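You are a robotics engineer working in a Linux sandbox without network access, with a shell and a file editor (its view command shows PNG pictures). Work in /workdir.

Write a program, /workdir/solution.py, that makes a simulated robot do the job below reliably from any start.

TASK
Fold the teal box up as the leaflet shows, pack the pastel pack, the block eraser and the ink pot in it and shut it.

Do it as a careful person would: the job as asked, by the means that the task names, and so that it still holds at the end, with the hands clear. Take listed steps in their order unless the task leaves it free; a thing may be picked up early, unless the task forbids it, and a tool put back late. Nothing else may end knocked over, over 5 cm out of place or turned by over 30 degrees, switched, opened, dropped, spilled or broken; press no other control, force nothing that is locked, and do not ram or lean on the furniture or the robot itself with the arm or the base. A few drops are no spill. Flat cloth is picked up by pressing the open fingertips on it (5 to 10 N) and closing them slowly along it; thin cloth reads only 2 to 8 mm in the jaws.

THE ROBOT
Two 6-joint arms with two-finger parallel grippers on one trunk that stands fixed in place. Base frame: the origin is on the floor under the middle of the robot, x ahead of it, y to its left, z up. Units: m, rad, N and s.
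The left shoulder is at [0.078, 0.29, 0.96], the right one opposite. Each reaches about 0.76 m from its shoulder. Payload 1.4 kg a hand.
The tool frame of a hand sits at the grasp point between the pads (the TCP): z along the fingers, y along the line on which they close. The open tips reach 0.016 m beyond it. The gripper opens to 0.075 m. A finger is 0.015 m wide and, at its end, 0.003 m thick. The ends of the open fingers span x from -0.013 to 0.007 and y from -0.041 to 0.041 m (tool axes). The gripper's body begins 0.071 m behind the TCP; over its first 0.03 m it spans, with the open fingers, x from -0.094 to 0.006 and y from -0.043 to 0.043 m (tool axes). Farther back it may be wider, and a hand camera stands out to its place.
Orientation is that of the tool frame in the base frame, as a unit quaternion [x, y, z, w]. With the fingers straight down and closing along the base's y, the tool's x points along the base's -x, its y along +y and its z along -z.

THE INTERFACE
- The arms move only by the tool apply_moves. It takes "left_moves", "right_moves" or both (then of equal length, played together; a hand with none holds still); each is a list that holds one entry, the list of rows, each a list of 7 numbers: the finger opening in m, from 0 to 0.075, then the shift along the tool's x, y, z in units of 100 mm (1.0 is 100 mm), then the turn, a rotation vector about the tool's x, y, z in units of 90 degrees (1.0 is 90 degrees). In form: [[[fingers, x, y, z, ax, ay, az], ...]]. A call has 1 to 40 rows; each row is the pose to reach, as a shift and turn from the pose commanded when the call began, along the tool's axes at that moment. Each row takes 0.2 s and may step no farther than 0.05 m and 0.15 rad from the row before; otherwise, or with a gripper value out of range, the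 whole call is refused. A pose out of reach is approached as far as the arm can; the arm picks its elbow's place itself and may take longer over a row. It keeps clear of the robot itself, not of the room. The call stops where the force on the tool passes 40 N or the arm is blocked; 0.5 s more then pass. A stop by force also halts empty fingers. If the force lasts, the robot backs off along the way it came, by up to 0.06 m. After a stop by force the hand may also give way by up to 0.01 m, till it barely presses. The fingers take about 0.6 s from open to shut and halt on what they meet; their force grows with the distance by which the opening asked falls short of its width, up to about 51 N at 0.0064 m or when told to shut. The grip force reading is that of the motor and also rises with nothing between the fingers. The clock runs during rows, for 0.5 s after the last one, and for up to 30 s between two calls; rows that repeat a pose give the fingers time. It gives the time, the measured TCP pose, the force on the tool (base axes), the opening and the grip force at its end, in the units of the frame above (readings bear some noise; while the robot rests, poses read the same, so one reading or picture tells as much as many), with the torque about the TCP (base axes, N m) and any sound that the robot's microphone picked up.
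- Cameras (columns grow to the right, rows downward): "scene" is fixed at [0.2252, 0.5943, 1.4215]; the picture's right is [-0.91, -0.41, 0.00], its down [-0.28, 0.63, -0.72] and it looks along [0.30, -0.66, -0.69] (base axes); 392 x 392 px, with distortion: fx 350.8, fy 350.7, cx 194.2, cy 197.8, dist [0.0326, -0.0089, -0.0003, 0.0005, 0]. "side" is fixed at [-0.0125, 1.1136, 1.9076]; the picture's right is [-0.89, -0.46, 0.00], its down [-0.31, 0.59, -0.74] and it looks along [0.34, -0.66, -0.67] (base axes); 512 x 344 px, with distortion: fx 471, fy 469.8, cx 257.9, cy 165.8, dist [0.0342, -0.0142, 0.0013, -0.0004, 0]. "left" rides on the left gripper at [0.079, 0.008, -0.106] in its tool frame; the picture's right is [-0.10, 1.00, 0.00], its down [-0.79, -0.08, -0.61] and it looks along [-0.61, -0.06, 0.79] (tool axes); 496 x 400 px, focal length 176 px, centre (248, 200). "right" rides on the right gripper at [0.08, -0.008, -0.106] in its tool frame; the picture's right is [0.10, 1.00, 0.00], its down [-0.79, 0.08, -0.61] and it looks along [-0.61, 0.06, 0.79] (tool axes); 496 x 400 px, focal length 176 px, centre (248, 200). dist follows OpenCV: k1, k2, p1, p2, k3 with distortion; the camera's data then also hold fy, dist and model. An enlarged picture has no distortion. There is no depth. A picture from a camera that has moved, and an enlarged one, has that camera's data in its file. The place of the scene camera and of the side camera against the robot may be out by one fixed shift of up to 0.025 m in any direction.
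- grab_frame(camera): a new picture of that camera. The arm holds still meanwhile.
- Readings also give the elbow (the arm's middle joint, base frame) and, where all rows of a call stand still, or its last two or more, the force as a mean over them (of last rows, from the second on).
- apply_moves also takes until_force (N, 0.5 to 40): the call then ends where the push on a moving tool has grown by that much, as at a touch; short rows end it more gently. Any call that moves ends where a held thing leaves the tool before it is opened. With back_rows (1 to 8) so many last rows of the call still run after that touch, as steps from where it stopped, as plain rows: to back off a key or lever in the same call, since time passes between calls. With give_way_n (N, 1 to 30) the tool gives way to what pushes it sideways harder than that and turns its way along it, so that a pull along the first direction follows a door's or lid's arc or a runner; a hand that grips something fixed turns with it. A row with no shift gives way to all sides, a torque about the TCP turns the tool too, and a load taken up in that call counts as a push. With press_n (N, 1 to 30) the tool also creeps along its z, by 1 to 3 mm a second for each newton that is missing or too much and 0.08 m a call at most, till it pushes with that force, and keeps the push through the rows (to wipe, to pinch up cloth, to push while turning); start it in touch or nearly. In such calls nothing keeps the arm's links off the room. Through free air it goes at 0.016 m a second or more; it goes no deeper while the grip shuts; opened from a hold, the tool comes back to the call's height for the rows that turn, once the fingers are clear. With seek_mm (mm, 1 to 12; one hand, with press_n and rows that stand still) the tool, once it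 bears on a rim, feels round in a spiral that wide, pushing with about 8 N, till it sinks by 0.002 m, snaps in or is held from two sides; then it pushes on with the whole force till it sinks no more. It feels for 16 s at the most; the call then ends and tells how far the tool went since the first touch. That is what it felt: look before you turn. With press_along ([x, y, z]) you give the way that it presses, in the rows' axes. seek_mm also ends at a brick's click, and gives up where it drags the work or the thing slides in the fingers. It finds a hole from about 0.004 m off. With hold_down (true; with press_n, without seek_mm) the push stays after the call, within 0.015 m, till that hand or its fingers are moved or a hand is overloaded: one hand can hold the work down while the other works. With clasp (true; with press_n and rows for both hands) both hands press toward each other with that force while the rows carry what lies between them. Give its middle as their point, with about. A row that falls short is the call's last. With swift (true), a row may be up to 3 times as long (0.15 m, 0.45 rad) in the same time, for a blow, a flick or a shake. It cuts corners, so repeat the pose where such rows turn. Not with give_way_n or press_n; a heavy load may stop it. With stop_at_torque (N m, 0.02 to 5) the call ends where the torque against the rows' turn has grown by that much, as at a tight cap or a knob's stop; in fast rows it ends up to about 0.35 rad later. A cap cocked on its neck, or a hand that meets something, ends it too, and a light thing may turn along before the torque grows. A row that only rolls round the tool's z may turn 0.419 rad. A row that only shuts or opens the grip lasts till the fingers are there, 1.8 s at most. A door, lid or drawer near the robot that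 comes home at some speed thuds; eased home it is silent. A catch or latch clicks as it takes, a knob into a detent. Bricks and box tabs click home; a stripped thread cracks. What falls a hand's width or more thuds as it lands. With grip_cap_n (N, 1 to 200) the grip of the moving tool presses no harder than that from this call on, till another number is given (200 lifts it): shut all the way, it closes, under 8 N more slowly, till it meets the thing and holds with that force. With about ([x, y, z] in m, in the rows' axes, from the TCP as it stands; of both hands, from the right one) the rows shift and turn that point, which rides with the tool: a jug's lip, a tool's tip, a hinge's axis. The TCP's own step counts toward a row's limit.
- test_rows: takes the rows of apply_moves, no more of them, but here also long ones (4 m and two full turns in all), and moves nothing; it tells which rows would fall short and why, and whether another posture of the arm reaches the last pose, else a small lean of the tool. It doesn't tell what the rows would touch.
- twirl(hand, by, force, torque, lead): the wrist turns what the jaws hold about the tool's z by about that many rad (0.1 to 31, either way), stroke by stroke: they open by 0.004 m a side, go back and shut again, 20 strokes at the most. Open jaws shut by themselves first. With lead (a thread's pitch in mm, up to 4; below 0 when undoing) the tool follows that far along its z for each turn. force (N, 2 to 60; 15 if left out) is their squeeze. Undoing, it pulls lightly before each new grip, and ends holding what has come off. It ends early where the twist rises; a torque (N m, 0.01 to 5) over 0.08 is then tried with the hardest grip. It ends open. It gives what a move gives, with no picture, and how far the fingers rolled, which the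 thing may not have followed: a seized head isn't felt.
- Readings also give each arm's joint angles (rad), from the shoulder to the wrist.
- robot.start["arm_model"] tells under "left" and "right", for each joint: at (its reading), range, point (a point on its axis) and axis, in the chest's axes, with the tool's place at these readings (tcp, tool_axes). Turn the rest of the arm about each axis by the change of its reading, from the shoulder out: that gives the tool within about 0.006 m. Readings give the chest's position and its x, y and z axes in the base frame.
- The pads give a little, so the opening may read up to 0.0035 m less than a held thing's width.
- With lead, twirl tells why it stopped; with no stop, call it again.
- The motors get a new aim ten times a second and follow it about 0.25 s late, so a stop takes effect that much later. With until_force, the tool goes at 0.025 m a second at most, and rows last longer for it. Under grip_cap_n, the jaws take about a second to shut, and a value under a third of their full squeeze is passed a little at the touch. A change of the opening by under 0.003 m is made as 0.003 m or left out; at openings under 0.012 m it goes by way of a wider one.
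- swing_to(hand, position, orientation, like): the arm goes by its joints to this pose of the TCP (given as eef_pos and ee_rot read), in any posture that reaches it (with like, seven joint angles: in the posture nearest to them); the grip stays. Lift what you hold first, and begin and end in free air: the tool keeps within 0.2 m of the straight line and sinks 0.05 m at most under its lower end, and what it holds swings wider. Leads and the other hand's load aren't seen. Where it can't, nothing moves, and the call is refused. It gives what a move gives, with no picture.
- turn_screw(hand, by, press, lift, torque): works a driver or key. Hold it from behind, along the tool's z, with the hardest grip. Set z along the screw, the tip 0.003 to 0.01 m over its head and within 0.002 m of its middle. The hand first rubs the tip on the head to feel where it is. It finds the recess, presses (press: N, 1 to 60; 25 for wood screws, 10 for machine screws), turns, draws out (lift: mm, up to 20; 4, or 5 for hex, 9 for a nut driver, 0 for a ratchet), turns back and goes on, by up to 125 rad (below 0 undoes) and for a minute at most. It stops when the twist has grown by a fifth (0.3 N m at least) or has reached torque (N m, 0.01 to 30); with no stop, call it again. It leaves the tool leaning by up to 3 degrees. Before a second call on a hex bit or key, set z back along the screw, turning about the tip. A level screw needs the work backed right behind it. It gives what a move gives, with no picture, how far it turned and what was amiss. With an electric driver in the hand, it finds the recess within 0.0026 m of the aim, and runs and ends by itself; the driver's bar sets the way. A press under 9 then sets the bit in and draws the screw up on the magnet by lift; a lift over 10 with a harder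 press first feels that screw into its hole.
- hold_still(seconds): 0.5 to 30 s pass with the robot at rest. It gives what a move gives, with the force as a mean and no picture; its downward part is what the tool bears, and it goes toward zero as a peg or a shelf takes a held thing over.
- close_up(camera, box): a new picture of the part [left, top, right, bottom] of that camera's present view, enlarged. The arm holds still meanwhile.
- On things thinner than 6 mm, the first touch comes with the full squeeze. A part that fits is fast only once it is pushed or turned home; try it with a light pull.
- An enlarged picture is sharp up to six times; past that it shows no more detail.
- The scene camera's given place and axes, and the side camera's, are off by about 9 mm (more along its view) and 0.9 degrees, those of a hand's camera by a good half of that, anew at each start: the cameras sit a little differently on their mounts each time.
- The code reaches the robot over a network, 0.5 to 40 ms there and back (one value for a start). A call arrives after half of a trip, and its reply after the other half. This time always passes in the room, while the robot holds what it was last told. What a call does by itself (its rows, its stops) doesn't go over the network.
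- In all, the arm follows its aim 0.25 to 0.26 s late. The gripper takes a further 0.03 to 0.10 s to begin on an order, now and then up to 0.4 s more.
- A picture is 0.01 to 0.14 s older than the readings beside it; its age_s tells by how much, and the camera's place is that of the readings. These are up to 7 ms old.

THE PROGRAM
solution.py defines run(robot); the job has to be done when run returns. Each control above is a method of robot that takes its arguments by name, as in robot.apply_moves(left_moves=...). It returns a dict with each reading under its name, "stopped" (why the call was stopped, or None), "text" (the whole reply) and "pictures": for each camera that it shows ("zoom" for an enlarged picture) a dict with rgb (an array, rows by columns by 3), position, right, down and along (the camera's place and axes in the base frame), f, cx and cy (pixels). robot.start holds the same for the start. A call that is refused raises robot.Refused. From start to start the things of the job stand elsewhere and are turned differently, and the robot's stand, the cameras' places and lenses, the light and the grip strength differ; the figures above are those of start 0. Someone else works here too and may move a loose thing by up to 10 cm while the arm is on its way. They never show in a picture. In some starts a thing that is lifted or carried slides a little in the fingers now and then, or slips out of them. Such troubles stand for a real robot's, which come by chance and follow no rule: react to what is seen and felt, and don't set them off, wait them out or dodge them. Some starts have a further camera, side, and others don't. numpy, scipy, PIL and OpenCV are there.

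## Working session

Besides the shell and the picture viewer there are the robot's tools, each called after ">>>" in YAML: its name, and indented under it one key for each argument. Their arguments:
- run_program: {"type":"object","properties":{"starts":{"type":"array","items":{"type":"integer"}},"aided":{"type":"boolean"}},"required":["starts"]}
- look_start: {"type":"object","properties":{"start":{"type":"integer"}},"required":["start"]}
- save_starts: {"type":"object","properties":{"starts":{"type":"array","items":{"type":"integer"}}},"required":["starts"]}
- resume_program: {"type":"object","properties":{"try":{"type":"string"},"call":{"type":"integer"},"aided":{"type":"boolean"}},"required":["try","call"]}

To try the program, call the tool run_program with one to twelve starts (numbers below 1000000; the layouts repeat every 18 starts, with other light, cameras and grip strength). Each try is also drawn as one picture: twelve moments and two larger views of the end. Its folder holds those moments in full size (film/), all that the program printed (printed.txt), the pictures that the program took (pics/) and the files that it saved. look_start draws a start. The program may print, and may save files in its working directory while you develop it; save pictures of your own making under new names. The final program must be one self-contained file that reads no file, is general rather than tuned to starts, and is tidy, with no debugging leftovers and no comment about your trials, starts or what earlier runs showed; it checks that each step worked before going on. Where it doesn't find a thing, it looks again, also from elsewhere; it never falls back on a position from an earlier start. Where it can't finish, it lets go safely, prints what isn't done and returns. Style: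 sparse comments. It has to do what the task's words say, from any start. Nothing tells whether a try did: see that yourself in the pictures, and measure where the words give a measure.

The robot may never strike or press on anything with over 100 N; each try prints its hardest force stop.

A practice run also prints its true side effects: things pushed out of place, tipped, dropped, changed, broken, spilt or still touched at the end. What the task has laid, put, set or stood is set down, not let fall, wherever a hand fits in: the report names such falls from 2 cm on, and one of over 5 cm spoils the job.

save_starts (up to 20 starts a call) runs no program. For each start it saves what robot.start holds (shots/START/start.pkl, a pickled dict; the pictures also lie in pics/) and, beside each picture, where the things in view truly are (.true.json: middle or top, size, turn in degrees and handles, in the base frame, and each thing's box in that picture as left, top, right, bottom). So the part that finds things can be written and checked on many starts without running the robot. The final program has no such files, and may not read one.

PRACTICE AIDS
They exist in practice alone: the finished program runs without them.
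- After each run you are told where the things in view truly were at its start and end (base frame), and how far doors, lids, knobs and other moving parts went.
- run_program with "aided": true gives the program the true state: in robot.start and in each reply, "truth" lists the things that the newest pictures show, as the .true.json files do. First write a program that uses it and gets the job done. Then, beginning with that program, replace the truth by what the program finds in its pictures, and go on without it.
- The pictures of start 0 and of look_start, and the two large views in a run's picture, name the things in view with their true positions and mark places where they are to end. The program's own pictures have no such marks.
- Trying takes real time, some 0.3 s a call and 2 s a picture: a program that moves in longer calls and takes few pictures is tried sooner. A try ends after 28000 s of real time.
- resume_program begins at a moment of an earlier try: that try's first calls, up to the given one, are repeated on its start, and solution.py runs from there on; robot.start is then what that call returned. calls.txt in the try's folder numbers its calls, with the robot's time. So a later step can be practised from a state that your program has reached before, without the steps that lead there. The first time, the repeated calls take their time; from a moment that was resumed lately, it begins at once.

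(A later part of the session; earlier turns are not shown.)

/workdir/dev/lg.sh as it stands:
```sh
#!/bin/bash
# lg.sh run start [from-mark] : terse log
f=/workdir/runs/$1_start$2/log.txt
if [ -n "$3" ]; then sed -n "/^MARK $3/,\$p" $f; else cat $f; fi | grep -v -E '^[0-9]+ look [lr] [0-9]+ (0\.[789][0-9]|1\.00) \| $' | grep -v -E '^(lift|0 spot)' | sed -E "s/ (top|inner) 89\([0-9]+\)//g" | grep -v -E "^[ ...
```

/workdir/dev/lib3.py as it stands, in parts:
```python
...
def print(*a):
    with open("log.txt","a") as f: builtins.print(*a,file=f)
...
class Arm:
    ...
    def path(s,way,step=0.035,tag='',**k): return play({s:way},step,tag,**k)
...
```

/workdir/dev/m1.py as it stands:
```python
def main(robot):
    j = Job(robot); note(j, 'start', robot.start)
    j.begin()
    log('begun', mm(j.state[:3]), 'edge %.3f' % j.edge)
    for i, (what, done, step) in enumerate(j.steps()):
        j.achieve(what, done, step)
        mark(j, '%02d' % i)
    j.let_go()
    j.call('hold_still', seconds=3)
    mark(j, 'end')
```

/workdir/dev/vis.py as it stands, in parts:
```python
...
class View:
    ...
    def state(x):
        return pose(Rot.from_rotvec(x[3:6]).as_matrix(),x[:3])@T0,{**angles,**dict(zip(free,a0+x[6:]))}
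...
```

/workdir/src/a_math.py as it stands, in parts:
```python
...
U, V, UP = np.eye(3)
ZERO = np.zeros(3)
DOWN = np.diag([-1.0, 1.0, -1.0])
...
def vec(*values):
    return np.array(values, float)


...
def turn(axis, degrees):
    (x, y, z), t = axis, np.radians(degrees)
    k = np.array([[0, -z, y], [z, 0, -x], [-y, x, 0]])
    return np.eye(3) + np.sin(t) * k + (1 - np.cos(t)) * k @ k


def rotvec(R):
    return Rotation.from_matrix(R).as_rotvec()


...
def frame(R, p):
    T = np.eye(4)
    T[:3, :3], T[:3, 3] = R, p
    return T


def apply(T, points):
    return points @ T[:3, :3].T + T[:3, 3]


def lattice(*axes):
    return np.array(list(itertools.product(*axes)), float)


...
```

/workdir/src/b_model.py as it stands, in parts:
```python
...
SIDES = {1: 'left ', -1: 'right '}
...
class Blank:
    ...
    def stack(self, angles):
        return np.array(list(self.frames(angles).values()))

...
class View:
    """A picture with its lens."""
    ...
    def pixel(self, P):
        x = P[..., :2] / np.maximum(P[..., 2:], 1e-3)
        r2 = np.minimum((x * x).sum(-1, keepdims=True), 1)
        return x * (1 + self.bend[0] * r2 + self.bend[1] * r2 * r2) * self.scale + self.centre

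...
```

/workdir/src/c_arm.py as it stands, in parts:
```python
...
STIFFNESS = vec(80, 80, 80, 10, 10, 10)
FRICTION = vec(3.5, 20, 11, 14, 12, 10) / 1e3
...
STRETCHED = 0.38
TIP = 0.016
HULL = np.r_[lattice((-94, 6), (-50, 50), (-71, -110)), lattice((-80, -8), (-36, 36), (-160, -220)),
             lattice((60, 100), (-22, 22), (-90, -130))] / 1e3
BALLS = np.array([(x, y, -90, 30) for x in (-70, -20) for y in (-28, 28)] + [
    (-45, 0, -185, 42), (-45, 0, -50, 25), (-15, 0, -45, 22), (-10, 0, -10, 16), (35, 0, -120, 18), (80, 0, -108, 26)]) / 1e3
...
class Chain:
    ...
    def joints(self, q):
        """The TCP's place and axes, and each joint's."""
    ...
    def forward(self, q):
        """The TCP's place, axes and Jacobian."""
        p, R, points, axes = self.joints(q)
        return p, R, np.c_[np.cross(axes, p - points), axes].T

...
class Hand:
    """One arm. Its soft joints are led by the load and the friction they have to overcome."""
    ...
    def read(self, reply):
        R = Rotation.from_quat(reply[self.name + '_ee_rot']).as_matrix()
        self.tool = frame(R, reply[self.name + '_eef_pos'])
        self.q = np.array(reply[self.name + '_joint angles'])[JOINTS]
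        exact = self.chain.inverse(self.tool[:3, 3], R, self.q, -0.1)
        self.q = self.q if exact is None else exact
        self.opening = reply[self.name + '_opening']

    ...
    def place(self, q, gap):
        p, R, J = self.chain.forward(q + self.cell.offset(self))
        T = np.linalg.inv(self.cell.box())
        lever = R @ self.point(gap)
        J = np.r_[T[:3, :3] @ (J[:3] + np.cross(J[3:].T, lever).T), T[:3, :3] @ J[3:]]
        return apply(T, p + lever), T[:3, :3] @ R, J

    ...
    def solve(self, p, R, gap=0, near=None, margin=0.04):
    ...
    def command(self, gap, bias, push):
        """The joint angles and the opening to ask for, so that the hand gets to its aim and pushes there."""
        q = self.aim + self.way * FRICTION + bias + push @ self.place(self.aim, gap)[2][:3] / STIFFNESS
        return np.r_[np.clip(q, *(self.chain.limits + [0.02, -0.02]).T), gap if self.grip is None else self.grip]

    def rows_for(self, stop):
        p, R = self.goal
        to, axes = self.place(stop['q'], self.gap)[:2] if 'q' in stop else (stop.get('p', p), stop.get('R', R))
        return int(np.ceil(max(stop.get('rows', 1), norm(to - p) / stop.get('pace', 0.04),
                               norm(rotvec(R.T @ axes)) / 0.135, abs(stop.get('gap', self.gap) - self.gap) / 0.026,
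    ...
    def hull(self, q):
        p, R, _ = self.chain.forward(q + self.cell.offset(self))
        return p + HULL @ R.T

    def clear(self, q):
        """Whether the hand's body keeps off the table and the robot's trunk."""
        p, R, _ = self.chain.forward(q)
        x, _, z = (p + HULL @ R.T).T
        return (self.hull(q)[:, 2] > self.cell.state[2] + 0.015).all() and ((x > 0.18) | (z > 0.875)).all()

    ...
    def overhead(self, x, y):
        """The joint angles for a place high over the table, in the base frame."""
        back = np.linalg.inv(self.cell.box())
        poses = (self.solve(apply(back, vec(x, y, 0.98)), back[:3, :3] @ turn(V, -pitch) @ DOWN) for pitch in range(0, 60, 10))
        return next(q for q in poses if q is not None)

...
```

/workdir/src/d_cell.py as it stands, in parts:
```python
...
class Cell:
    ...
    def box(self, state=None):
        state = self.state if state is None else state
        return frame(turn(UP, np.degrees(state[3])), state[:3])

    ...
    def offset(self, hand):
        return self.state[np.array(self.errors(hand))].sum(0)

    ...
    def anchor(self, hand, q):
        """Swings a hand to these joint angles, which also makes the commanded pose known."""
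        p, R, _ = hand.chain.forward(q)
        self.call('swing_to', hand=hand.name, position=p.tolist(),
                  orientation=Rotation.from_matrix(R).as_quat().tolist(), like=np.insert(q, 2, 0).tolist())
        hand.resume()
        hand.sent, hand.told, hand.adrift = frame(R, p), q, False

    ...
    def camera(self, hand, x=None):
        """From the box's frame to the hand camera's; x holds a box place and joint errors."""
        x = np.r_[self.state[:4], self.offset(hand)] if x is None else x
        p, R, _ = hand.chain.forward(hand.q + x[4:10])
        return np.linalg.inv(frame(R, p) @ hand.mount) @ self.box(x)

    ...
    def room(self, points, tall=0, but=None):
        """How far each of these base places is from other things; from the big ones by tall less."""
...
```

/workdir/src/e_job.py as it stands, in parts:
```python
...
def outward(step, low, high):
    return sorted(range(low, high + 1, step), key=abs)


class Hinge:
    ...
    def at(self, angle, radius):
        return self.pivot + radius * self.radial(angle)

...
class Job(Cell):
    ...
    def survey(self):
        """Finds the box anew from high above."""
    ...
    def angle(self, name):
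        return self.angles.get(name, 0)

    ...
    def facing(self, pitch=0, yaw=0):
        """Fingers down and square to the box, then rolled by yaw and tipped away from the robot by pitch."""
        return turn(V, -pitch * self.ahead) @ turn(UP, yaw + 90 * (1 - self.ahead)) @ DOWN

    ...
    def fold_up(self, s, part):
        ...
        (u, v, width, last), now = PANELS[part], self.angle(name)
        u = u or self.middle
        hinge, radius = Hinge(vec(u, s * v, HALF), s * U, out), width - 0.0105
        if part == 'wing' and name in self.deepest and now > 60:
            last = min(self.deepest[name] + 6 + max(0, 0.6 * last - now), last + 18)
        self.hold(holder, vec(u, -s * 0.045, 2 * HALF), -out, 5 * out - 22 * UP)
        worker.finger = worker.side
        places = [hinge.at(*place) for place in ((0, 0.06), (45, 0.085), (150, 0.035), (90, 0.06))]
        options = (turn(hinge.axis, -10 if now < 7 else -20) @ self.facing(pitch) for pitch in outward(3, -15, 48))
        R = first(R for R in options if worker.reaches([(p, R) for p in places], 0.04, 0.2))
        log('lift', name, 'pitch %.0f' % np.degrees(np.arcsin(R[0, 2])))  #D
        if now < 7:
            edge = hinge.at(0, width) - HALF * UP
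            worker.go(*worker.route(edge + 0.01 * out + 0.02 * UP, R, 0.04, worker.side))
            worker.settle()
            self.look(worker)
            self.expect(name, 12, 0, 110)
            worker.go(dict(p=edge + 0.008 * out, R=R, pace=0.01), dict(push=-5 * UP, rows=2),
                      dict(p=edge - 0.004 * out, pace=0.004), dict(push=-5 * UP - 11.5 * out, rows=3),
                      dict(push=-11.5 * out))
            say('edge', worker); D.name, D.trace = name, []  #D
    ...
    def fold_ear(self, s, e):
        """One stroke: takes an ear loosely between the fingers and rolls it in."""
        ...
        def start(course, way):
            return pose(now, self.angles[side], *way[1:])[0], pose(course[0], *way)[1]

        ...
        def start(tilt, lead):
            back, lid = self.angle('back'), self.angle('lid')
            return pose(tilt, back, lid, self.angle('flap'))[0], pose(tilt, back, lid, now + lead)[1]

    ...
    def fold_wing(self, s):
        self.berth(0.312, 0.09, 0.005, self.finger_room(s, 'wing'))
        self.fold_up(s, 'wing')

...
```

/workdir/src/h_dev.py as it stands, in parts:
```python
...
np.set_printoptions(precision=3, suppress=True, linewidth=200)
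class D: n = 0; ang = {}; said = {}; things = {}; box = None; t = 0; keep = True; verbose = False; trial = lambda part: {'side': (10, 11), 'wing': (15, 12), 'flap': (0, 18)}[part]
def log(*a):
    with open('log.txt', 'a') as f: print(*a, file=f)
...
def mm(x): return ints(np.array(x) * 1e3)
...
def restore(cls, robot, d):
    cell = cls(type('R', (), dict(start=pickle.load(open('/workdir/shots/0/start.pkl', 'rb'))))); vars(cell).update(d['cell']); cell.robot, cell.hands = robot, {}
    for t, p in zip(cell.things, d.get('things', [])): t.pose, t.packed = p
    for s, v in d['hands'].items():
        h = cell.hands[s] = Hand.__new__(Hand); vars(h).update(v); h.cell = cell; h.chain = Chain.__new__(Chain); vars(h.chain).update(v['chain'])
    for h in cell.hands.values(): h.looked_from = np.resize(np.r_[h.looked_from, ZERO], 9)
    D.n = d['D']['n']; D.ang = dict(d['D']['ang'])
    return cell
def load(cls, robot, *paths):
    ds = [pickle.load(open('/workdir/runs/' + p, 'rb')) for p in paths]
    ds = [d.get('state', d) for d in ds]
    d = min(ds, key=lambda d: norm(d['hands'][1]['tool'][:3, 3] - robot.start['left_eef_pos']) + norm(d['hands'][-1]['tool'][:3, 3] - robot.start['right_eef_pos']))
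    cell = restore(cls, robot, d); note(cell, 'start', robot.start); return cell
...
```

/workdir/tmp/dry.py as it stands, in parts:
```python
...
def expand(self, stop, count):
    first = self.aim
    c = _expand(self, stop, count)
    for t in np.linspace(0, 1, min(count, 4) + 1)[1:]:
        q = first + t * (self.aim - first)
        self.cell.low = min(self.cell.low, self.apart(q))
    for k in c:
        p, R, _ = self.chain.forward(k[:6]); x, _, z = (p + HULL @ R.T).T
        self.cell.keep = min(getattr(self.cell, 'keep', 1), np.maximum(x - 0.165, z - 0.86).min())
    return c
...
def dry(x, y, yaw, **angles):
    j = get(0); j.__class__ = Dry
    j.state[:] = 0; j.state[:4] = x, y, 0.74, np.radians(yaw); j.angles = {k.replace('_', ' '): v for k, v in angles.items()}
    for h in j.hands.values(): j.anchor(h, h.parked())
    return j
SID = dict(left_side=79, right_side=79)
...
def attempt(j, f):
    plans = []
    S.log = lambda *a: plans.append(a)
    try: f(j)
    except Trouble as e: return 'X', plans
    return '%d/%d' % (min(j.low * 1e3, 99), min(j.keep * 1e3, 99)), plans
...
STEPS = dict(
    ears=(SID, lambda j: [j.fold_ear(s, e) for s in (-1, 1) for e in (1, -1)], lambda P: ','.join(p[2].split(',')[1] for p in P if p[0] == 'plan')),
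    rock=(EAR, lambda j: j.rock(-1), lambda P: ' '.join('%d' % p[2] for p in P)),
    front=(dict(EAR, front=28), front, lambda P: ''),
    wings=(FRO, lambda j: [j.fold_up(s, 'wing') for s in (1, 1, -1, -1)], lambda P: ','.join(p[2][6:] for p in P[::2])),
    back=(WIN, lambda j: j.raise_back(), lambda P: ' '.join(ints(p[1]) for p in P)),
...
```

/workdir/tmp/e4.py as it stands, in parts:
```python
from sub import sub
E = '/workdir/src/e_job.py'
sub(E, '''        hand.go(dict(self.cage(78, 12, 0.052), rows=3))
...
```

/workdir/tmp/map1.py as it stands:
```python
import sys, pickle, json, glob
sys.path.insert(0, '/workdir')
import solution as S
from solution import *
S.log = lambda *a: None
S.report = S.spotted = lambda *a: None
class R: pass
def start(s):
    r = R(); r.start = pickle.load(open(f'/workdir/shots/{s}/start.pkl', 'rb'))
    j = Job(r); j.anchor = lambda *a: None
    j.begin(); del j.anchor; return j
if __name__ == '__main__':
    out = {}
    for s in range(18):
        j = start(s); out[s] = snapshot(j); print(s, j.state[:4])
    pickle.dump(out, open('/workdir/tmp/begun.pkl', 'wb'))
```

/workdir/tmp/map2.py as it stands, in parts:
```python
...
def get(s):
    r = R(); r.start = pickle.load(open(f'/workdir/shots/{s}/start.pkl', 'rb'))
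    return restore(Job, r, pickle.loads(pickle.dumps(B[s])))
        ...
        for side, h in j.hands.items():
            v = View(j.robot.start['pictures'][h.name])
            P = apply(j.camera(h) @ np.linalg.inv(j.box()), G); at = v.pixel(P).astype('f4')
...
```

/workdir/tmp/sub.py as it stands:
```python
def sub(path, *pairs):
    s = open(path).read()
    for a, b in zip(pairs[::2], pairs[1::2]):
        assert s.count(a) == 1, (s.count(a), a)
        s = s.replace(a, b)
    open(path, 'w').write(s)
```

```bash
cd /workdir && W=160 dev/lg.sh 059 12 | head -52
```

```text
0 look l 277 0.86 | box 0.433 0.058 177 t0
begun 427,62,740 edge 0.160
6 hold l@5,-44,0 e5,1,-3 f-1,4,-21 g0 | 
10 edge r@2,138,0 e2,-3,0 f-1,-11,0 g41 | 
pry 7/-0/4 9/-1/6 11/-0/8 15/-1/11 21/-1/16 29/-0/23 43/1/37
19 look l 164 0.83 | LS 22
28 over r@1,77,26 e1,-3,0 f-1,-3,-3 g41 | LS 134
31 look l 146 0.83 LS 84(80) | LBE -1 LS 80 LFE -1
MARK 00 31 t65 {'LBE': -1, 'LS': 80, 'LFE': -1}
38 hold r@5,45,-5 e5,0,-8 f-1,-3,-18 g0 | 
43 edge l@1,-139,1 e1,2,1 f0,11,-1 g41 | 
pry 7/-0/5 9/-1/6 13/-1/10 16/-0/12 22/-1/17 26/-1/20 40/0/34
52 look r 125 0.92 LS 84(80) | RS 17
60 over l@-2,-79,26 e-2,1,-1 f2,5,-1 g40 | RS 131
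63 look r 108 0.84 LS 84(80) RS 83(79) | RS 79
MARK 01 63 t128 {'LBE': -1, 'LS': 80, 'RS': 79, 'LFE': -1}
berth 410,110 201.0 gain 0.091
67 look l 115 0.89 LS 83(80) | 
71 carried l@65,-146,25 e1,0,-2 f0,-1,1 g2 | box 0.416 0.108 -158 t0
73 look l 133 0.85 RS 83(80) | 
78 look l 136 0.79 RS 84(80) | 
83 carried l@2,-111,33 e1,-1,1 f0,0,-1 g2 | box 0.331 0.112 -1 t2 LS 97 front 2 top 1
85 look l 176 0.90 RS 81(79) | box 0.332 0.109 -2 t0 LS 80
MARK 02 85 t170 {'LBE': -1, 'LS': 80, 'RS': 79, 'LFE': -1, 'top': 1}
88 look l 175 0.89 RS 82(79) | RFE 1
89 hold l@-13,47,0 e-3,2,-3 f0,0,-18 g0 | 
plan right back ear 0,150 (80, 1, 0)
96 rolled r@35,-86,23 e0,5,-2 f1,0,0 g4 | RBE 146 RS 81
100 look r 263 0.67 | RBE 85 RS 79
MARK 03 100 t204 {'LBE': -1, 'RBE': 85, 'LS': 80, 'RS': 79, 'LFE': -1, 'RFE': 1, 'top': 1}
plan right front ear 40,125 (80, -1, -12)
   >> 105 right hand out of reach, approached as far as the arm can: row 3 (row 3: the arm would meet the robot's body; short by 0.007 m and 0.0 rad)
105 !! fold in the right front ear: a move was cut short  | 
113 look l 299 0.82 RS 82(79) | 
117 look l 171 0.82 RS 82(79) | 
118 hold l@-13,46,-1 e-3,1,-4 f0,1,-18 g0 | 
plan right front ear 40,125 (80, -1, -12)
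   >> 122 right hand out of reach, approached as far as the arm can: row 3 (row 3: the arm would meet the robot's body; short by 0.007 m and 0.0 rad)
122 !! fold in the right front ear: a move was cut short  | 
130 look l 299 0.82 RS 82(79) | box 0.332 0.111 -2 t0
135 look l 171 0.81 RS 82(79) | 
136 hold l@-13,47,0 e-3,2,-3 f0,0,-18 g0 | 
plan right front ear 40,125 (80, -1, -12)
   >> 140 right hand out of reach, approached as far as the arm can: row 3 (row 3: the arm would meet the robot's body; short by 0.004 m and 0.0 rad)
140 !! fold in the right front ear: a move was cut short  | 
148 look l 291 0.83 RS 82(79) RBE 82(85) | 
152 look l 172 0.82 RS 82(79) RBE 82(85) | 
153 hold l@-12,48,0 e-2,3,-3 f0,-1,-20 g0 | 
plan right front ear 40,125 (80, -1, -12)
   >> 157 right hand out of reach, approached as far as the arm can: row 3 (row 3: the arm would meet the robot's body; short by 0.007 m and 0.0 rad)
157 !! fold in the right front ear: a move was cut short  | 
165 look l 295 0.81 RS 83(79) | box 0.331 0.113 -2 t0
```

View /workdir/runs/059_start12/film.png

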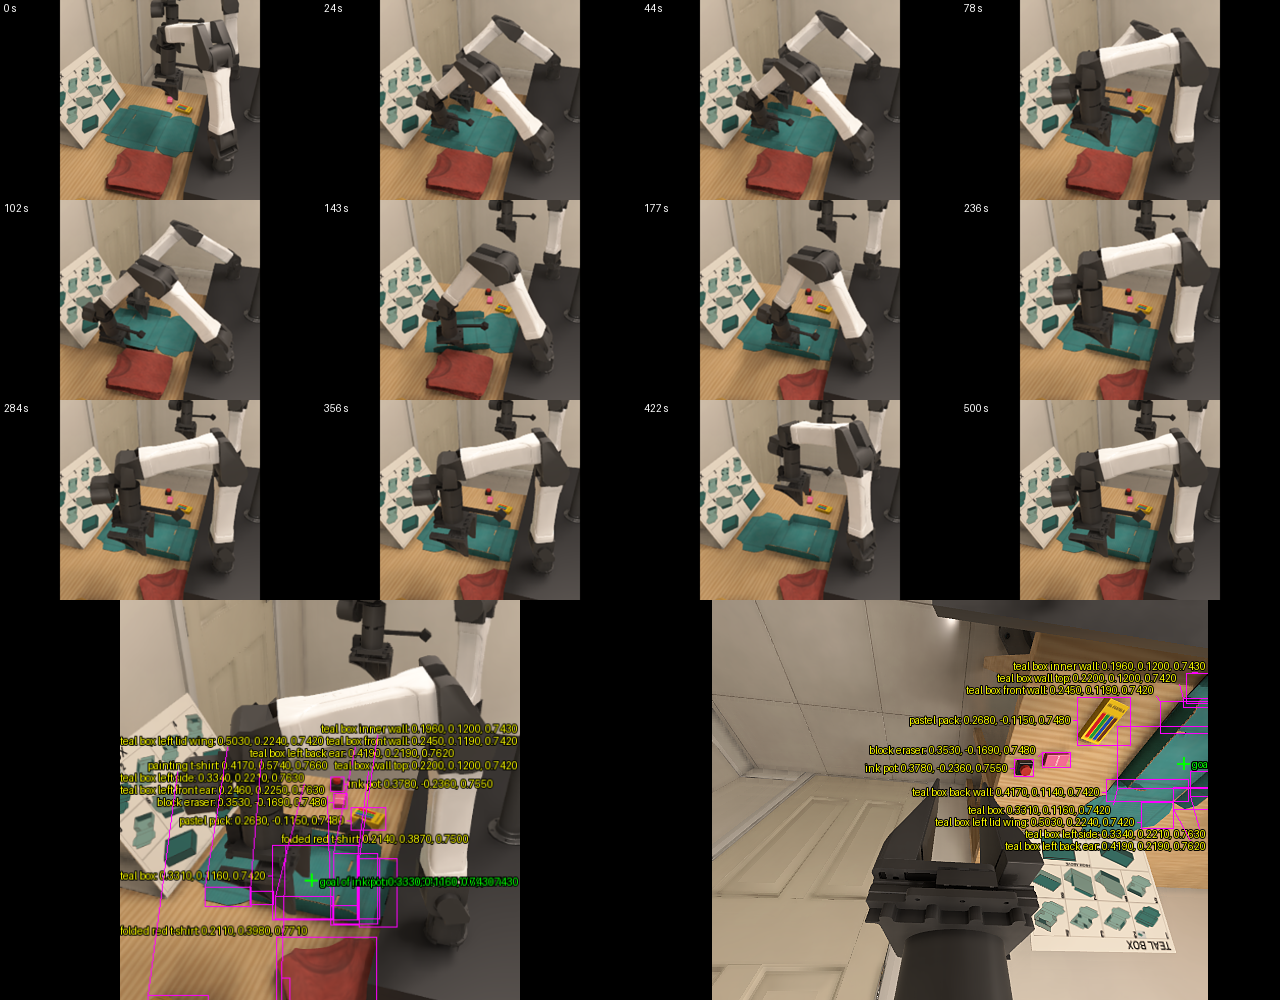

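```bash
cd /workdir/tmp && sed -n 20,40p map2.py; cat > g2.py <<'EOF'
from map2 import *
xs, ys = np.arange(0.85, 0.1, -0.0015), np.arange(0.55, -0.35, -0.0015)
G = np.stack([*np.meshgrid(xs, ys, indexing='ij'), np.full((len(xs), len(ys)), 0.74)], -1)
tiles=[]
for s in (12, 8, 13):
    j = get(s); im = np.zeros((*G.shape[:2], 3), 'u1')
    for side, h in j.hands.items():
        v = View(j.robot.start['pictures'][h.name])
        P = apply(j.camera(h) @ np.linalg.inv(j.box()), G); at = v.pixel(P).astype('f4')
        w = cv2.remap(v.rgb, at[..., 0], at[..., 1], cv2.INTER_LINEAR)
        m = (G[...,1] > 0.1) if side > 0 else (G[...,1] <= 0.1)
        im[m] = w[m]
    r = j.room(G)
    im[abs(r) < 0.001] = (255, 255, 0)
    im = im[..., ::-1].copy()
    for x in np.arange(0.2, 0.85, 0.1):
        i = int((0.85 - x) / 0.0015); cv2.line(im, (0, i), (12, i), (0,0,255), 1); cv2.putText(im, '%.1f' % x, (14, i + 4), 0, 0.4, (0,0,255))
    for y in np.arange(-0.3, 0.55, 0.1):
        i = int((0.55 - y) / 0.0015); cv2.line(im, (i, 490), (i, 500), (0,0,255), 1); cv2.putText(im, '%.1f' % y, (i - 10, 486), 0, 0.4, (0,0,255))
    tiles.append(im)
cv2.imwrite('v.png', np.hstack(tiles[:2]))
EOF
python3 g2.py
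```

```text
            w = cv2.remap(v.rgb, at[..., 0], at[..., 1], cv2.INTER_LINEAR)
            ok = (w.max(2) > 75) & (P[..., 2] > 0.02) & ((im.max(2) == 0) | (G[..., 1] < j.state[1]))
            im[ok] = w[ok]
        im = im[..., ::-1].copy()
        for x in np.arange(0.2, 0.81, 0.1):
            for y in np.arange(-0.3, 0.55, 0.1): cv2.circle(im, (int((0.6 - y) / 0.003), int((0.85 - x) / 0.003)), 3 if abs(y) < 0.01 else 1, (255, 0, 0), -1)
        cv2.putText(im, str(s), (3, 18), 0, 0.7, (255, 255, 255), 2); tiles.append(im)
    cv2.imwrite('m.png', np.vstack([np.hstack(tiles[i:i + 6]) for i in (0, 6, 12)]))
```

View /workdir/tmp/v.png

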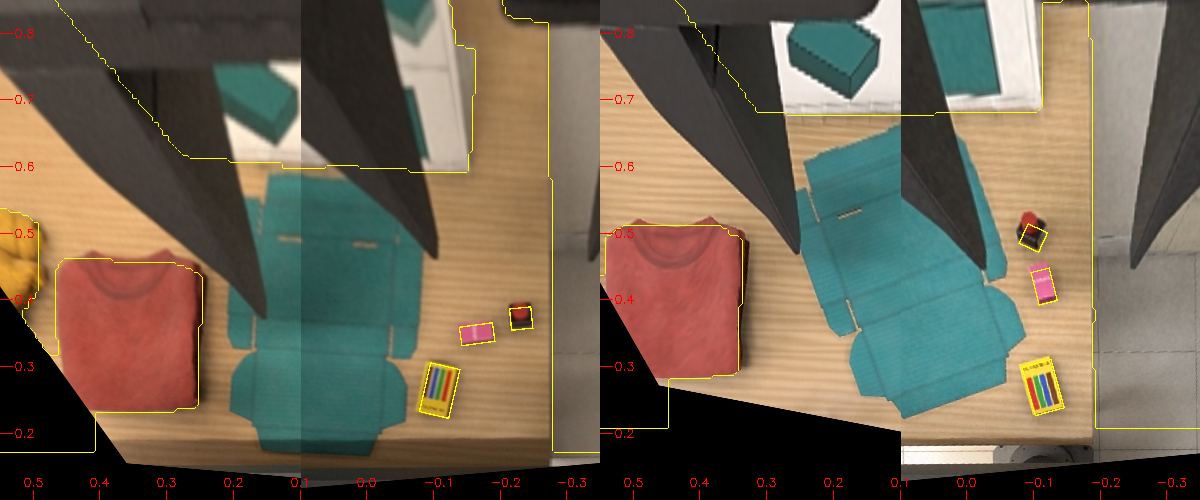

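```bash
cd /workdir && sed -n 103,106p runs/059_start12/calls.txt | cut -c1-400; ls runs/059_start12 | grep -E "look_10"; cd tmp; cat > g3.py <<'EOF'
import sys; sys.argv=['x','()']
exec(open('dry3.py').read())
d = pickle.load(open('../runs/059_start12/look_104.pkl','rb'))['state']
j = S.restore(Full, None, d)
h = j.hands[-1]
print(mm(j.state[:3]), j.angles, np.degrees(j.offset(h)))
p,R = h.goal
for k in (0, 0.012, 0.024, 0.035):
    q = h.solve(p + k*R[:,2], R, h.gap, h.aim)
    P, A, pts, axes = h.chain.joints(q)
    H = P + HULL @ A.T
    i = np.argmin(np.maximum(H[:,0]-0.165, H[:,2]-0.86))
    print(k, mm(P), 'worst', mm(H[i]), mm(HULL[i]), 'wrist', mm(pts[3]), mm(pts[4]), 'axes', A.T.round(2).tolist())
EOF
python3 g3.py
```

```text
103 221.4 s apply_moves
104 221.4 s grab_frame
105 223.4 s apply_moves
106 224.2 s swing_to
look_100.pkl
look_104.pkl
331,107,741 {'left side': np.float64(81.46617938373596), 'right side': np.float64(78.58746220799974), 'right back ear': np.float64(87.15527097845703)} [-0.299  0.745  0.254  0.843  0.948  1.6  ]
0 245,-2,821 worst 153,-10,909 -94,50,-71 wrist 228,-46,1062 258,-1,998 axes [[0.75, -0.57, -0.33], [-0.64, -0.75, -0.17], [-0.15, 0.34, -0.93]]
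0.012 244,2,809 worst 151,-6,898 -94,50,-71 wrist 226,-43,1051 256,3,987 axes [[0.75, -0.57, -0.33], [-0.64, -0.75, -0.17], [-0.15, 0.34, -0.93]]
0.024 242,6,798 worst 149,-2,886 -94,50,-71 wrist 225,-39,1039 254,7,976 axes [[0.75, -0.57, -0.33], [-0.64, -0.75, -0.17], [-0.15, 0.34, -0.93]]
0.035 240,9,788 worst 148,2,876 -94,50,-71 wrist 223,-36,1029 252,11,965 axes [[0.75, -0.57, -0.33], [-0.64, -0.75, -0.17], [-0.15, 0.34, -0.93]]
```

```bash
cd /workdir && cat dev/b.sh && cat > dev/x10.py <<'EOF'
def main(robot):
    j = Job(robot)
    h = j.hands[-1]
    j.anchor(j.hands[1], j.hands[1].overhead(0.28, 0.45))
    j.anchor(h, h.overhead(0.3, -0.1))
    def ok(p, R):
        rows = []
        for P, A in ((vec(0.3, p[1], p[2]), R), (p, R)):
            T = np.linalg.inv(h.sent) @ frame(A, P)
            rows.append([0.04, *(T[:3, 3] * 10).tolist(), *(rotvec(T[:3, :3]) * 2 / np.pi).tolist()])
        t = robot.test_rows(right_moves=[rows])['text']
        return t
    log(ok(vec(0.2, 0, 0.8), DOWN)[:600])
    log(ok(vec(0.29, 0, 0.8), DOWN)[:600])
    for name, R in (('down', DOWN), ('yaw90', turn(UP, 90) @ DOWN), ('yaw140', turn(UP, 140) @ DOWN)):
        for y in (-0.2, -0.1, 0, 0.08):
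            out = []
            for z in (0.745, 0.765, 0.785, 0.81, 0.85, 0.95):
                lo, hi, why = 0.14, 0.3, ''
                for _ in range(6):
                    x = (lo + hi) / 2
                    t = ok(vec(x, y, z), R)
                    bad = 'short' in t and 'no row' not in t.lower()
                    if bad: lo, why = x, 'B' if 'body' in t else 'j'
                    else: hi = x
                out.append('%d%s' % (hi * 1e3, why))
            log(name, y, *out)
EOF
dev/b.sh dev/x10.py
```

```text
#!/bin/bash
# b.sh experiment.py : dev build
cd /workdir && cat src/a_math.py src/b_model.py src/c_arm.py src/d_cell.py src/e_*.py src/h_dev.py $1 > solution.py && echo "run = guarded(main)" >> solution.py && python3 -c "import solution" && echo built
built
```

>>> run_program:
  starts: [12]
  aided: true

```text
start 12: the program ran to its end; ended at 15 s after 436 calls; force stops 0; side effects: none; picture: runs/060_start12/film.png
truly, at the start (base frame, m): teal box middle [0.433, 0.058, 0.742], turned 87.0 degrees; pastel pack middle [0.268, -0.112, 0.748], turned 77.0 degrees; teal box inside top [0.432, 0.058, 0.743], turned 87.0 degrees; block eraser middle [0.353, -0.169, 0.748], turned 7.0 degrees; ink pot middle [0.378, -0.236, 0.755], turned 95.0 degrees; teal box lid middle [0.267, 0.068, 0.742], turned to 0.1 degrees (shut 90.0, open 0.0); teal box lid flap middle [0.191, 0.073, 0.742], turned to -0.0 degrees (shut 90.0, open 0.0); teal box back wall middle [0.348, 0.063, 0.742], turned to -0.0 degrees (shut 90.0, open 0.0); teal box left lid wing middle [0.258, -0.045, 0.742], turned to 0.0 degrees (shut 90.0, open 0.0); teal box right lid wing middle [0.272, 0.181, 0.742], turned to 0.0 degrees (shut 90.0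, open 0.0); teal box left back ear middle [0.341, -0.06, 0.742], turned to 0.0 degrees (shut 90.0, open 0.0); teal box right back ear middle [0.356, 0.186, 0.742], turned to 0.0 degrees (shut 90.0, open 0.0); teal box left side middle [0.426, -0.065, 0.742], turned to -0.0 degrees (shut 90.0, open 0.0); teal box right side middle [0.441, 0.181, 0.742], turned to -0.0 degrees (shut 90.0, open 0.0); teal box front wall middle [0.519, 0.053, 0.742], turned to -0.1 degrees (shut 90.0, open 0.0); folded red t-shirt middle [0.345, 0.32, 0.771], turned -89.0 degrees
truly, at the end (base frame, m): teal box middle [0.433, 0.058, 0.742], turned 87.0 degrees; pastel pack middle [0.268, -0.112, 0.748], turned 77.0 degrees; teal box inside top [0.432, 0.058, 0.743], turned 87.0 degrees; block eraser middle [0.353, -0.169, 0.748], turned 7.0 degrees; ink pot middle [0.378, -0.236, 0.755], turned 95.0 degrees; teal box left back ear middle [0.341, -0.06, 0.742], turned to 0.0 degrees (shut 90.0, open 0.0); teal box left lid wing middle [0.258, -0.045, 0.742], turned to 0.0 degrees (shut 90.0, open 0.0); folded red t-shirt middle [0.345, 0.32, 0.771], turned -89.0 degrees; folded red t-shirt middle [0.355, 0.324, 0.75], turned -91.0 degrees; teal box left side middle [0.426, -0.065, 0.742], turned to -0.0 degrees (shut 90.0, open 0.0); painting t-shirt middle [0.417, 0.574, 0.766], its own corners (two of the hem, then the upper outer ends) [[0.435, 0.566, 0.741], [0.401, 0.625, 0.741], [0.379, 0.661, 0.745], [0.483, 0.501, 0.741]], the middle of its top edge [0.417, 0.689, 0.741], 24% lying open; teal box lid middle [0.267, 0.068, 0.742], turned to 0.1 degrees (shut 90.0, open 0.0); teal box back wall middle [0.348, 0.063, 0.742], turned to -0.0 degrees (shut 90.0, open 0.0); teal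 box lid flap middle [0.191, 0.073, 0.742], turned to -0.0 degrees (shut 90.0, open 0.0); teal box left front ear middle [0.514, -0.07, 0.742], turned to -0.0 degrees (shut 90.0, open 0.0); teal box right lid wing middle [0.272, 0.181, 0.742], turned to 0.0 degrees (shut 90.0, open 0.0)
truly, parts that move: teal box lid turns from 90 (shut) to 0 (open) degrees: 0.1 at the start, 0.1 to 0.1 on the way, 0.1 at the end; teal box lid flap turns from 90 (shut) to 0 (open) degrees: -0 at the start, -0 to -0 on the way, -0 at the end; teal box back wall turns from 90 (shut) to 0 (open) degrees: -0 at the start, -0 to -0 on the way, -0 at the end; teal box left lid wing turns from 90 (shut) to 0 (open) degrees: 0 at the start, 0 to 0 on the way, 0 at the end; teal box right lid wing turns from 90 (shut) to 0 (open) degrees: 0 at the start, 0 to 0 on the way, 0 at the end; teal box left back ear turns from 90 (shut) to 0 (open) degrees: 0 at the start, 0 to 0 on the way, 0 at the end; teal box right back ear turns from 90 (shut) to 0 (open) degrees: 0 at the start, 0 to 0 on the way, 0 at the end; teal box left side turns from 90 (shut) to 0 (open) degrees: -0 at the start, -0 to -0 on the way, -0 at the end
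```

```bash
cd /workdir && cat runs/060_start12/log.txt
```

```text
every row is in reach
every row is in reach
down -0.2 257B 187B 169B 169B 169B 142
down -0.1 257B 169B 169B 169B 167B 142
down 0 257B 169B 169B 169B 169B 142
down 0.08 257B 169B 169B 169B 169B 300j
yaw90 -0.2 224B 224B 224B 222B 207B 142
yaw90 -0.1 224B 224B 224B 222B 207B 142
yaw90 0 224B 224B 224B 222B 207B 142
yaw90 0.08 224B 224B 224B 222B 207B 300j
yaw140 -0.2 275B 275B 275B 260B 210B 142
yaw140 -0.1 275B 275B 275B 260B 210B 142
yaw140 0 275B 275B 275B 260B 210B 142
yaw140 0.08 275B 275B 275B 257B 210B 142
```

```bash
cd /workdir && cat tmp/sub.py; python3 - <<'EOF'
import sys; sys.path.insert(0,'tmp')
from sub import sub
sub('src/c_arm.py', """HULL = np.r_[lattice((-94, 6), (-50, 50), (-71, -110)), lattice((-80, -8), (-36, 36), (-160, -220)),
             lattice((60, 100), (-22, 22), (-90, -130))] / 1e3""", """HULL = np.r_[lattice((-96, 6), (-50, 50), (-46, -110)), lattice((-80, -8), (-36, 36), (-160, -220)),
             lattice((60, 100), (-22, 22), (-92, -130))] / 1e3""",
"((x > 0.18) | (z > 0.875)).all()", "((x > 0.174) | (z > 0.87)).all()")
EOF
cat tmp/map1.py | head -12; dev/b.sh dev/m1.py; cd tmp; sed -i 's/np.maximum(x - 0.165, z - 0.86)/np.maximum(x - 0.162, z - 0.858)/' dry.py; time python3 dry3.py "(12,0,16)" v
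```

```text
def sub(path, *pairs):
    s = open(path).read()
    for a, b in zip(pairs[::2], pairs[1::2]):
        assert s.count(a) == 1, (s.count(a), a)
        s = s.replace(a, b)
    open(path, 'w').write(s)
import sys, pickle, json, glob
sys.path.insert(0, '/workdir')
import solution as S
from solution import *
S.log = lambda *a: None
S.report = S.spotted = lambda *a: None
class R: pass
def start(s):
    r = R(); r.start = pickle.load(open(f'/workdir/shots/{s}/start.pkl', 'rb'))
    j = Job(r); j.anchor = lambda *a: None
    j.begin(); del j.anchor; return j
if __name__ == '__main__':
built
== 12 edge 0.160
   the right side 73/99 berth 420,50 174.0 gain 0.026
   n the lid away 99/98 berth 410,110 201.0 gain 0.090
   right back ear 23/43  0,150 (80, 1, 0)
    !! fold in the right front ear: no hand reaches
  FAIL fold in the right front ear  [' 0,55 (80, 1, 0)']
== 0 edge 0.245
   the right side 73/68 berth 360,110 0.0 gain 0.083
   right back ear 27/60  0,150 (80, 1, 0)
   ight front ear 33/6  0,55 (80, 1, 0);  71,150 (80, -1, 0)
    left back ear 13/56  0,125 (80, -1, 0);  91,150 (80, 1, 0)
   left front ear 19/15  0,100 (80, -1, 12);  57,150 (80, 1, 0)
   the front wall 27/17 berth 380,110 0.0 gain 0.020; (1, 8) 62.0 0.06; 0
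    the left wing 67/41 berth 312,90 0.0 gain 0.076
    the back wall 20/14 (5, 44)
   ld in the flap 49/20 -25 48 120 0
   ack the things 99/38 berth 365,100 0.0 gain 0.056; pastel pack 6 45 54/0 75/0
   ack the things 99/61 block eraser 6 28 -233/12 75/12
   ack the things 99/38 ink pot 3 32 22/33 22/33; ink pot 6 32 22/12 15/12
== 16 edge 0.185
   the right side 73/30 berth 360,110 0.0 gain 0.105
   right back ear 27/71  0,150 (80, 1, 0)
   ight front ear 55/10  20,150 (80, -1, -12)
    left back ear 13/57  0,125 (80, -1, 0);  91,150 (80, 1, 0)
   left front ear 19/24  0,100 (80, -1, 12);  57,150 (80, 1, 0)
   the front wall 23/10 (-1, 8) 62.0 0.06; 0
    the left wing 67/52 berth 312,90 0.0 gain 0.054
   the right wing 67/48 berth 312,120 0.0 gain 0.047
    the back wall 16/8 (5, 56)
   ld in the flap 37/22 -25 48 120 0
   ack the things 99/13 berth 365,100 0.0 gain 0.061; pastel pack 3 0 -59/0 -59/0; pastel pack 6 45 -59/0 75/0
   ack the things 99/73 block eraser 6 28 -31/12 75/12
   ack the things 96/30 ink pot 6 32 8/20 15/20
real	0m35.177s
user	0m35.115s
sys	0m0.089s
```

```bash
cd /workdir && python3 - <<'EOF'
import sys; sys.path.insert(0,'tmp')
from sub import sub
sub('src/c_arm.py', """HULL = np.r_[lattice((-96, 6), (-50, 50), (-46, -110)), lattice((-80, -8), (-36, 36), (-160, -220)),
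             lattice((60, 100), (-22, 22), (-92, -130))] / 1e3""", """HULL = np.r_[lattice((-94, 6), (-50, 50), (-71, -110)), lattice((-80, -8), (-36, 36), (-160, -220)),
             lattice((60, 100), (-22, 22), (-92, -130)), lattice((-96, 6), (-38, 38), [-46])] / 1e3""",
"((x > 0.174) | (z > 0.87)).all()", "((x > 0.172) | (z > 0.866)).all()")
EOF
dev/b.sh dev/m1.py; cd tmp; cat > g4.py <<'EOF'
from dry import *
def ear(s):
    def f(j):
        for _ in range(3):
            if j.angle(SIDES[s] + 'front ear') < 76:
                now = j.angle(SIDES[s] + 'front ear'); j.fold_ear(s, -1)
    return f
T = dict(rfe=(SID, ear(-1), lambda P: ';'.join(p[2] for p in P if p[0] == 'plan')), lfe=(SID, ear(1), lambda P: ';'.join(p[2] for p in P if p[0] == 'plan')), rock=STEPS['rock'], front=STEPS['front'])
for name, (ang, f, show) in T.items():
    print('==', name)
    for x, yaw in ((0.385, 0), (0.365, 0), (0.35, 0), (0.335, 0), (0.325, 12), (0.323, 24), (0.325, -12), (0.323, -24)):
        print(x, '%3d' % yaw, *('%-28s' % (lambda r: r[0] + ' ' + show(r[1]))(attempt(dry(x, y, yaw, **ang), f)) for y in (0.05, 0.1, 0.15)), flush=True)
EOF
time python3 g4.py
```

```text
built
== rfe
0.385   0 38/25 40,150                 36/23 20,150                 33/23 20,150                
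0.365   0 64/21 40,150                 64/21 40,150                 64/20 20,150                
0.35   0 64/6 40,150                  64/6 40,150                  64/6 40,150                 
0.335   0 37/5 0,55;71,150             32/4 0,55;71,150             30/3 0,55;71,150            
0.325  12 25/4 0,75;83,150             64/7 40,150                  64/7 40,150                 
0.323  24 15/-18 0,100;57,150          23/-14 0,75;43,150           36/-9 40,150                
0.325 -12 X                            X                            X                           
0.323 -24 X                            X                            X                           
== lfe
0.385   0 33/24 40,150                 31/46 0,100;57,150           33/21 0,100;57,150          
0.365   0 30/6 0,75;43,150             28/26 0,100;57,150           29/6 0,100;57,150           
0.35   0 27/6 0,75;63,150             25/15 0,100;57,150           27/6 0,100;57,150           
0.335   0 25/6 0,75;83,150             22/24 0,100;77,150           24/7 0,100;77,150           
0.325  12 X 0,55                       X 0,75;83,125                X 0,75;83,125               
0.323  24 X                            X                            X                           
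0.325 -12 13/0 0,100;77,150            15/0 0,100;77,150            23/0 0,125;71,150           
0.323 -24 12/-21 0,100;77,150          20/-21 0,125;71,150          24/-20 0,125;91,150         
== rock
0.385   0 99/14 62                     99/15 62                     99/15 62                    
0.365   0 99/25 62                     99/24 62                     99/26 62                    
0.35   0 99/10 62                     99/11 62                     99/11 62                    
0.335   0 99/24 62                     99/24 62                     99/27 62                    
0.325  12 99/13 62                     99/14 62                     99/14 62                    
0.323  24 99/17 62                     99/17 62                     99/17 62                    
0.325 -12 99/12 62                     99/40 62                     99/40 62                    
0.323 -24 99/15 62                     99/42 62                     99/15 62                    
== front
0.385   0 25/32                        27/32                        33/32                       
0.365   0 22/21                        23/20                        30/20                       
0.35   0 19/6                         20/6                         27/5                        
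0.335   0 16/-7                        16/-8                        24/-8                       
0.325  12 X                            X                            X                           
0.323  24 X                            X                            X                           
0.325 -12 13/-10                       21/-19                       26/-30                      
0.323 -24 16/-16                       19/-27                       23/-42                      
real	0m42.723s
user	0m42.684s
sys	0m0.227s
```

```bash
cd /workdir/tmp && cat > g5.py <<'EOF'
from dry import *
import dry as Dm
_e = Hand.expand
def ex(self, stop, count):
    self.cell.keep = 1
    c = _e(self, stop, count)
    if self.cell.keep < 0.012:
        p, R, _ = self.chain.forward(c[-1][:6]); H = p + HULL @ R.T; i = np.argmin(np.maximum(H[:,0]-0.162, H[:,2]-0.858))
        print(self.name, '%d' % (self.cell.keep*1e3), {k: (mm(v) if k=='p' else np.round(v,3) if k in('push','gap') else '') for k, v in stop.items()}, 'gap', round(self.gap,3), 'finger', self.finger, mm(H[i]), mm(HULL[i]))
    return c
Hand.expand = ex
ang, f, show = STEPS['front']
print(attempt(dry(0.335, 0.08, 0, **ang), f))
EOF
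python3 g5.py
```

```text
left 3 {'p': '-138,60,63', 'R': '', 'pace': ''} gap 0.0 finger 1 164,163,861 6,-38,-46
left 10 {'p': '-128,60,63', 'pace': ''} gap 0.0 finger 1 177,163,865 6,-38,-46
right -8 {'push': array([ -0.,  -0., -20.])} gap 0.0 finger 0 154,-76,845 100,-22,-92
right -8 {'rows': ''} gap 0.0 finger 0 154,-76,845 100,-22,-92
right -4 {'push': array([0., 0., 0.]), 'bias': ''} gap 0.0 finger 0 170,-44,878 100,-22,-92
('15/64', [('plan front', '-12'), ('plan front', '-8')])
```

```bash
cd /workdir && for s in 1 2 5 11; do grep -E "^MARK 0[78]" runs/059_start$s/log.txt | cut -c1-20 | tr '\n' ' '; echo; done; cat dev/x9.py; python3 - <<'EOF'
import sys; sys.path.insert(0,'tmp')
from sub import sub
sub('src/c_arm.py', """        q = self.aim + self.way * FRICTION + bias + push @ self.place(self.aim, gap)[2][:3] / STIFFNESS
""", """        q = self.aim + self.way * FRICTION + bias + push @ self.place(self.aim, gap)[2][:3] / STIFFNESS
        p, R, J = self.chain.forward(q)
        lack = TRUNK - (p + HULL @ R.T)[:, ::2]
        if (lack > 0).all(1).any():
            x, z = lack[(lack > 0).all(1)].max(0)
            q = q + np.linalg.solve(J, np.r_[x * U if x < z else z * UP, ZERO])
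""", """        x, _, z = (p + HULL @ R.T).T
        return (self.hull(q)[:, 2] > self.cell.state[2] + 0.015).all() and ((x > 0.172) | (z > 0.866)).all()""",
"""        beyond = (p + HULL @ R.T)[:, ::2] - TRUNK
        return self.hull(q)[:, 2].min() > self.cell.state[2] + 0.015 and beyond.max(1).min() > 0.007""",
"TIP = 0.016\n", "TIP = 0.016\n# No part of a hand may be sent both nearer and lower than this.\nTRUNK = vec(0.165, 0.86)\n")
sub('src/e_job.py', """        options = (turn(hinge.axis, -10 if now < 7 else -20) @ self.facing(pitch) for pitch in outward(3, -15, 48))
""", """        options = (turn(hinge.axis, -10 if now < 7 else -20) @ self.facing(pitch) for pitch in outward(3, -15, 48))
        if now < 7:
            options = (turn(hinge.axis, -D.lean) @ self.facing(pitch, D.skew * worker.side * np.sign(pitch))
                       for pitch in outward(3, -15, 48) if abs(pitch) >= D.least)
""")
sub('src/h_dev.py', "keep = True;", "keep = True; lean = 10; skew = 9; least = 6;")
EOF
cat > dev/x11.py <<'EOF'
def main(robot):
    j = load(Job, robot, *['059_start%d/state_08.pkl' % s for s in (1, 2, 5, 11)])
    for D.skew in (-9, -9, 9, 9, 9):
        log('skew', D.skew)
        try: j.fold_wing(-1)
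        except Trouble as e: log('!!', e); j.survey()
        if D.ang['right wing'] > 5: break
EOF
dev/b.sh dev/x11.py
```

```text
MARK 07 212 t436 {'i MARK 08 251 t512 {'i 
MARK 07 227 t464 {'L MARK 08 271 t543 {'L 
MARK 07 249 t485 {'L MARK 08 294 t563 {'L 
MARK 07 200 t429 {'L MARK 08 255 t536 {'L 
STATES = ['055_start0/state_12.pkl', '055_start7/state_12.pkl', '055_start15/state_12.pkl', '055_start8/state_01.pkl']
def main(robot):
    j = load(Job, robot, *STATES)
    reversed_ = j.ahead < 0
    for i, (what, done, step) in enumerate(j.steps()):
        if 'pack' in what: continue
        j.achieve(what, done, step, tries=2 if 'shut' not in what else 1)
        mark(j, '%02d' % i)
        if reversed_ and 'turn' in what: return
    j.let_go()
    j.call('hold_still', seconds=20)
    mark(j, 'end')
built
```

>>> resume_program:
  try: "059_start1"
  call: 251
  aided: true

```text
start 1: the program ran to its end; ended at 604 s after 58 calls; force stops 0; side effects: kit box lid is still touched; picture: runs/061_start1/film.png
truly, at the start (base frame, m): teal box middle [0.458, 0.07, 0.741], turned -98.0 degrees; pastel pack middle [0.592, -0.158, 0.748], turned 8.0 degrees; teal box inside top [0.459, 0.07, 0.743], turned -98.0 degrees; block eraser middle [0.444, -0.137, 0.748], turned -69.0 degrees; ink pot middle [0.689, -0.136, 0.755], turned -34.0 degrees; teal box inner wall middle [0.324, 0.088, 0.741], turned to 0.0 degrees (shut 90.0, open 0.0); teal box wall top middle [0.348, 0.085, 0.741], turned to -0.0 degrees (shut 90.0, open 0.0); teal box front wall middle [0.373, 0.081, 0.741], turned to -0.0 degrees (shut 90.0, open 0.0); teal box left front ear middle [0.387, 0.204, 0.741], turned to -0.0 degrees (shut 90.0, open 0.0); teal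 box right front ear middle [0.354, -0.04, 0.741], turned to -0.0 degrees (shut 90.0, open 0.0); teal box right side middle [0.441, -0.052, 0.741], turned to 0.0 degrees (shut 90.0, open 0.0); teal box left side middle [0.474, 0.192, 0.741], turned to 0.0 degrees (shut 90.0, open 0.0); teal box right back ear middle [0.526, -0.063, 0.741], turned to 0.0 degrees (shut 90.0, open 0.0); teal box back wall middle [0.543, 0.059, 0.741], turned to -0.0 degrees (shut 90.0, open 0.0); teal box left back ear middle [0.558, 0.181, 0.741], turned to 0.0 degrees (shut 90.0, open 0.0); teal box right lid wing middle [0.61, -0.064, 0.741], turned to 0.0 degrees (shut 90.0, open 0.0)
truly, at the end (base frame, m): teal box middle [0.315, 0.096, 0.742], turned -88.0 degrees; pastel pack middle [0.592, -0.158, 0.748], turned 8.0 degrees; teal box inside top [0.317, 0.096, 0.743], turned -88.0 degrees; block eraser middle [0.444, -0.137, 0.748], turned -69.0 degrees; ink pot middle [0.689, -0.136, 0.755], turned -34.0 degrees; teal box left lid wing middle [0.481, 0.199, 0.757], turned to 87.2 degrees (shut 90.0, open 0.0); teal box lid middle [0.481, 0.101, 0.741], turned to 0.1 degrees (shut 90.0, open 0.0); teal box right lid wing middle [0.487, -0.012, 0.741], turned to 0.0 degrees (shut 90.0, open 0.0); teal box back wall middle [0.401, 0.099, 0.742], turned to -0.1 degrees (shut 90.0, open 0.0); teal box lid flap middle [0.557, 0.103, 0.741], turned to 0.1 degrees (shut 90.0, open 0.0); teal box left back ear middle [0.375, 0.175, 0.763], turned to 86.6 degrees (shut 90.0, open 0.0); teal box right back ear middle [0.381, 0.02, 0.763], turned to 82.6 degrees (shut 90.0, open 0.0); teal box right side middle [0.318, -0.006, 0.763], turned to 89.1 degrees (shut 90.0, open 0.0); teal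 box left side middle [0.312, 0.198, 0.763], turned to 89.1 degrees (shut 90.0, open 0.0); folded red t-shirt middle [0.495, 0.37, 0.771], turned -89.0 degrees; folded red t-shirt middle [0.505, 0.374, 0.75], turned -91.0 degrees
truly, parts that move: teal box inner wall turns from 90 (shut) to 0 (open) degrees: 0 at the start, 0 to 110.4 on the way, 91.1 at the end; teal box wall top turns from 90 (shut) to 0 (open) degrees: -0 at the start, -0 to 95.4 on the way, 88 at the end; teal box front wall turns from 90 (shut) to 0 (open) degrees: -0 at the start, -0 to 91.4 on the way, 89.3 at the end; teal box left front ear turns from 90 (shut) to 0 (open) degrees: -0 at the start, -0 to 146.1 on the way, 89.5 at the end; teal box right front ear turns from 90 (shut) to 0 (open) degrees: -0 at the start, -1.3 to 144.3 on the way, 89.5 at the end; teal box right side turns from 90 (shut) to 0 (open) degrees: 0 at the start, 0 to 134.8 on the way, 89.1 at the end; teal box left side turns from 90 (shut) to 0 (open) degrees: 0 at the start, 0 to 133.5 on the way, 89.1 at the end; teal box right back ear turns from 90 (shut) to 0 (open) degrees: 0 at the start, -1.2 to 143.5 on the way, 82.6 at the end
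```

```bash
cd /workdir; ls -d runs/06*; grep -E "^(skew|pry|lift|!!|[0-9]+ edge)" runs/061_start1/log.txt | cut -c1-160
```

```text
runs/060_start12
runs/061_start1
skew -9
lift right wing pitch 9
261 edge r@168,-87,9 e6,41,9 f0,6,1 g40 | 
pry -31/-5/0 154/65/0
skew -9
lift right wing pitch 9
269 edge r@160,-124,-1 e-2,4,-1 f0,11,0 g41 | 
pry 157/32/0
skew 9
lift right wing pitch 9
278 edge r@159,-125,-2 e-3,2,-2 f0,11,0 g41 | 
pry 4/-1/6 10/-1/10 11/-1/10 13/-1/11 14/-1/12 140/24/0
skew 9
lift right wing pitch 9
290 edge r@161,-125,-1 e-1,2,-1 f0,11,0 g41 | 
pry 12/-0/11 147/34/0
skew 9
lift right wing pitch 9
300 edge r@159,-125,-1 e-3,3,-1 f1,11,1 g41 | RW 2
pry 5/-0/6 8/-0/7 9/-1/8 12/-1/10 17/-1/14 18/-1/14 141/64/0
```

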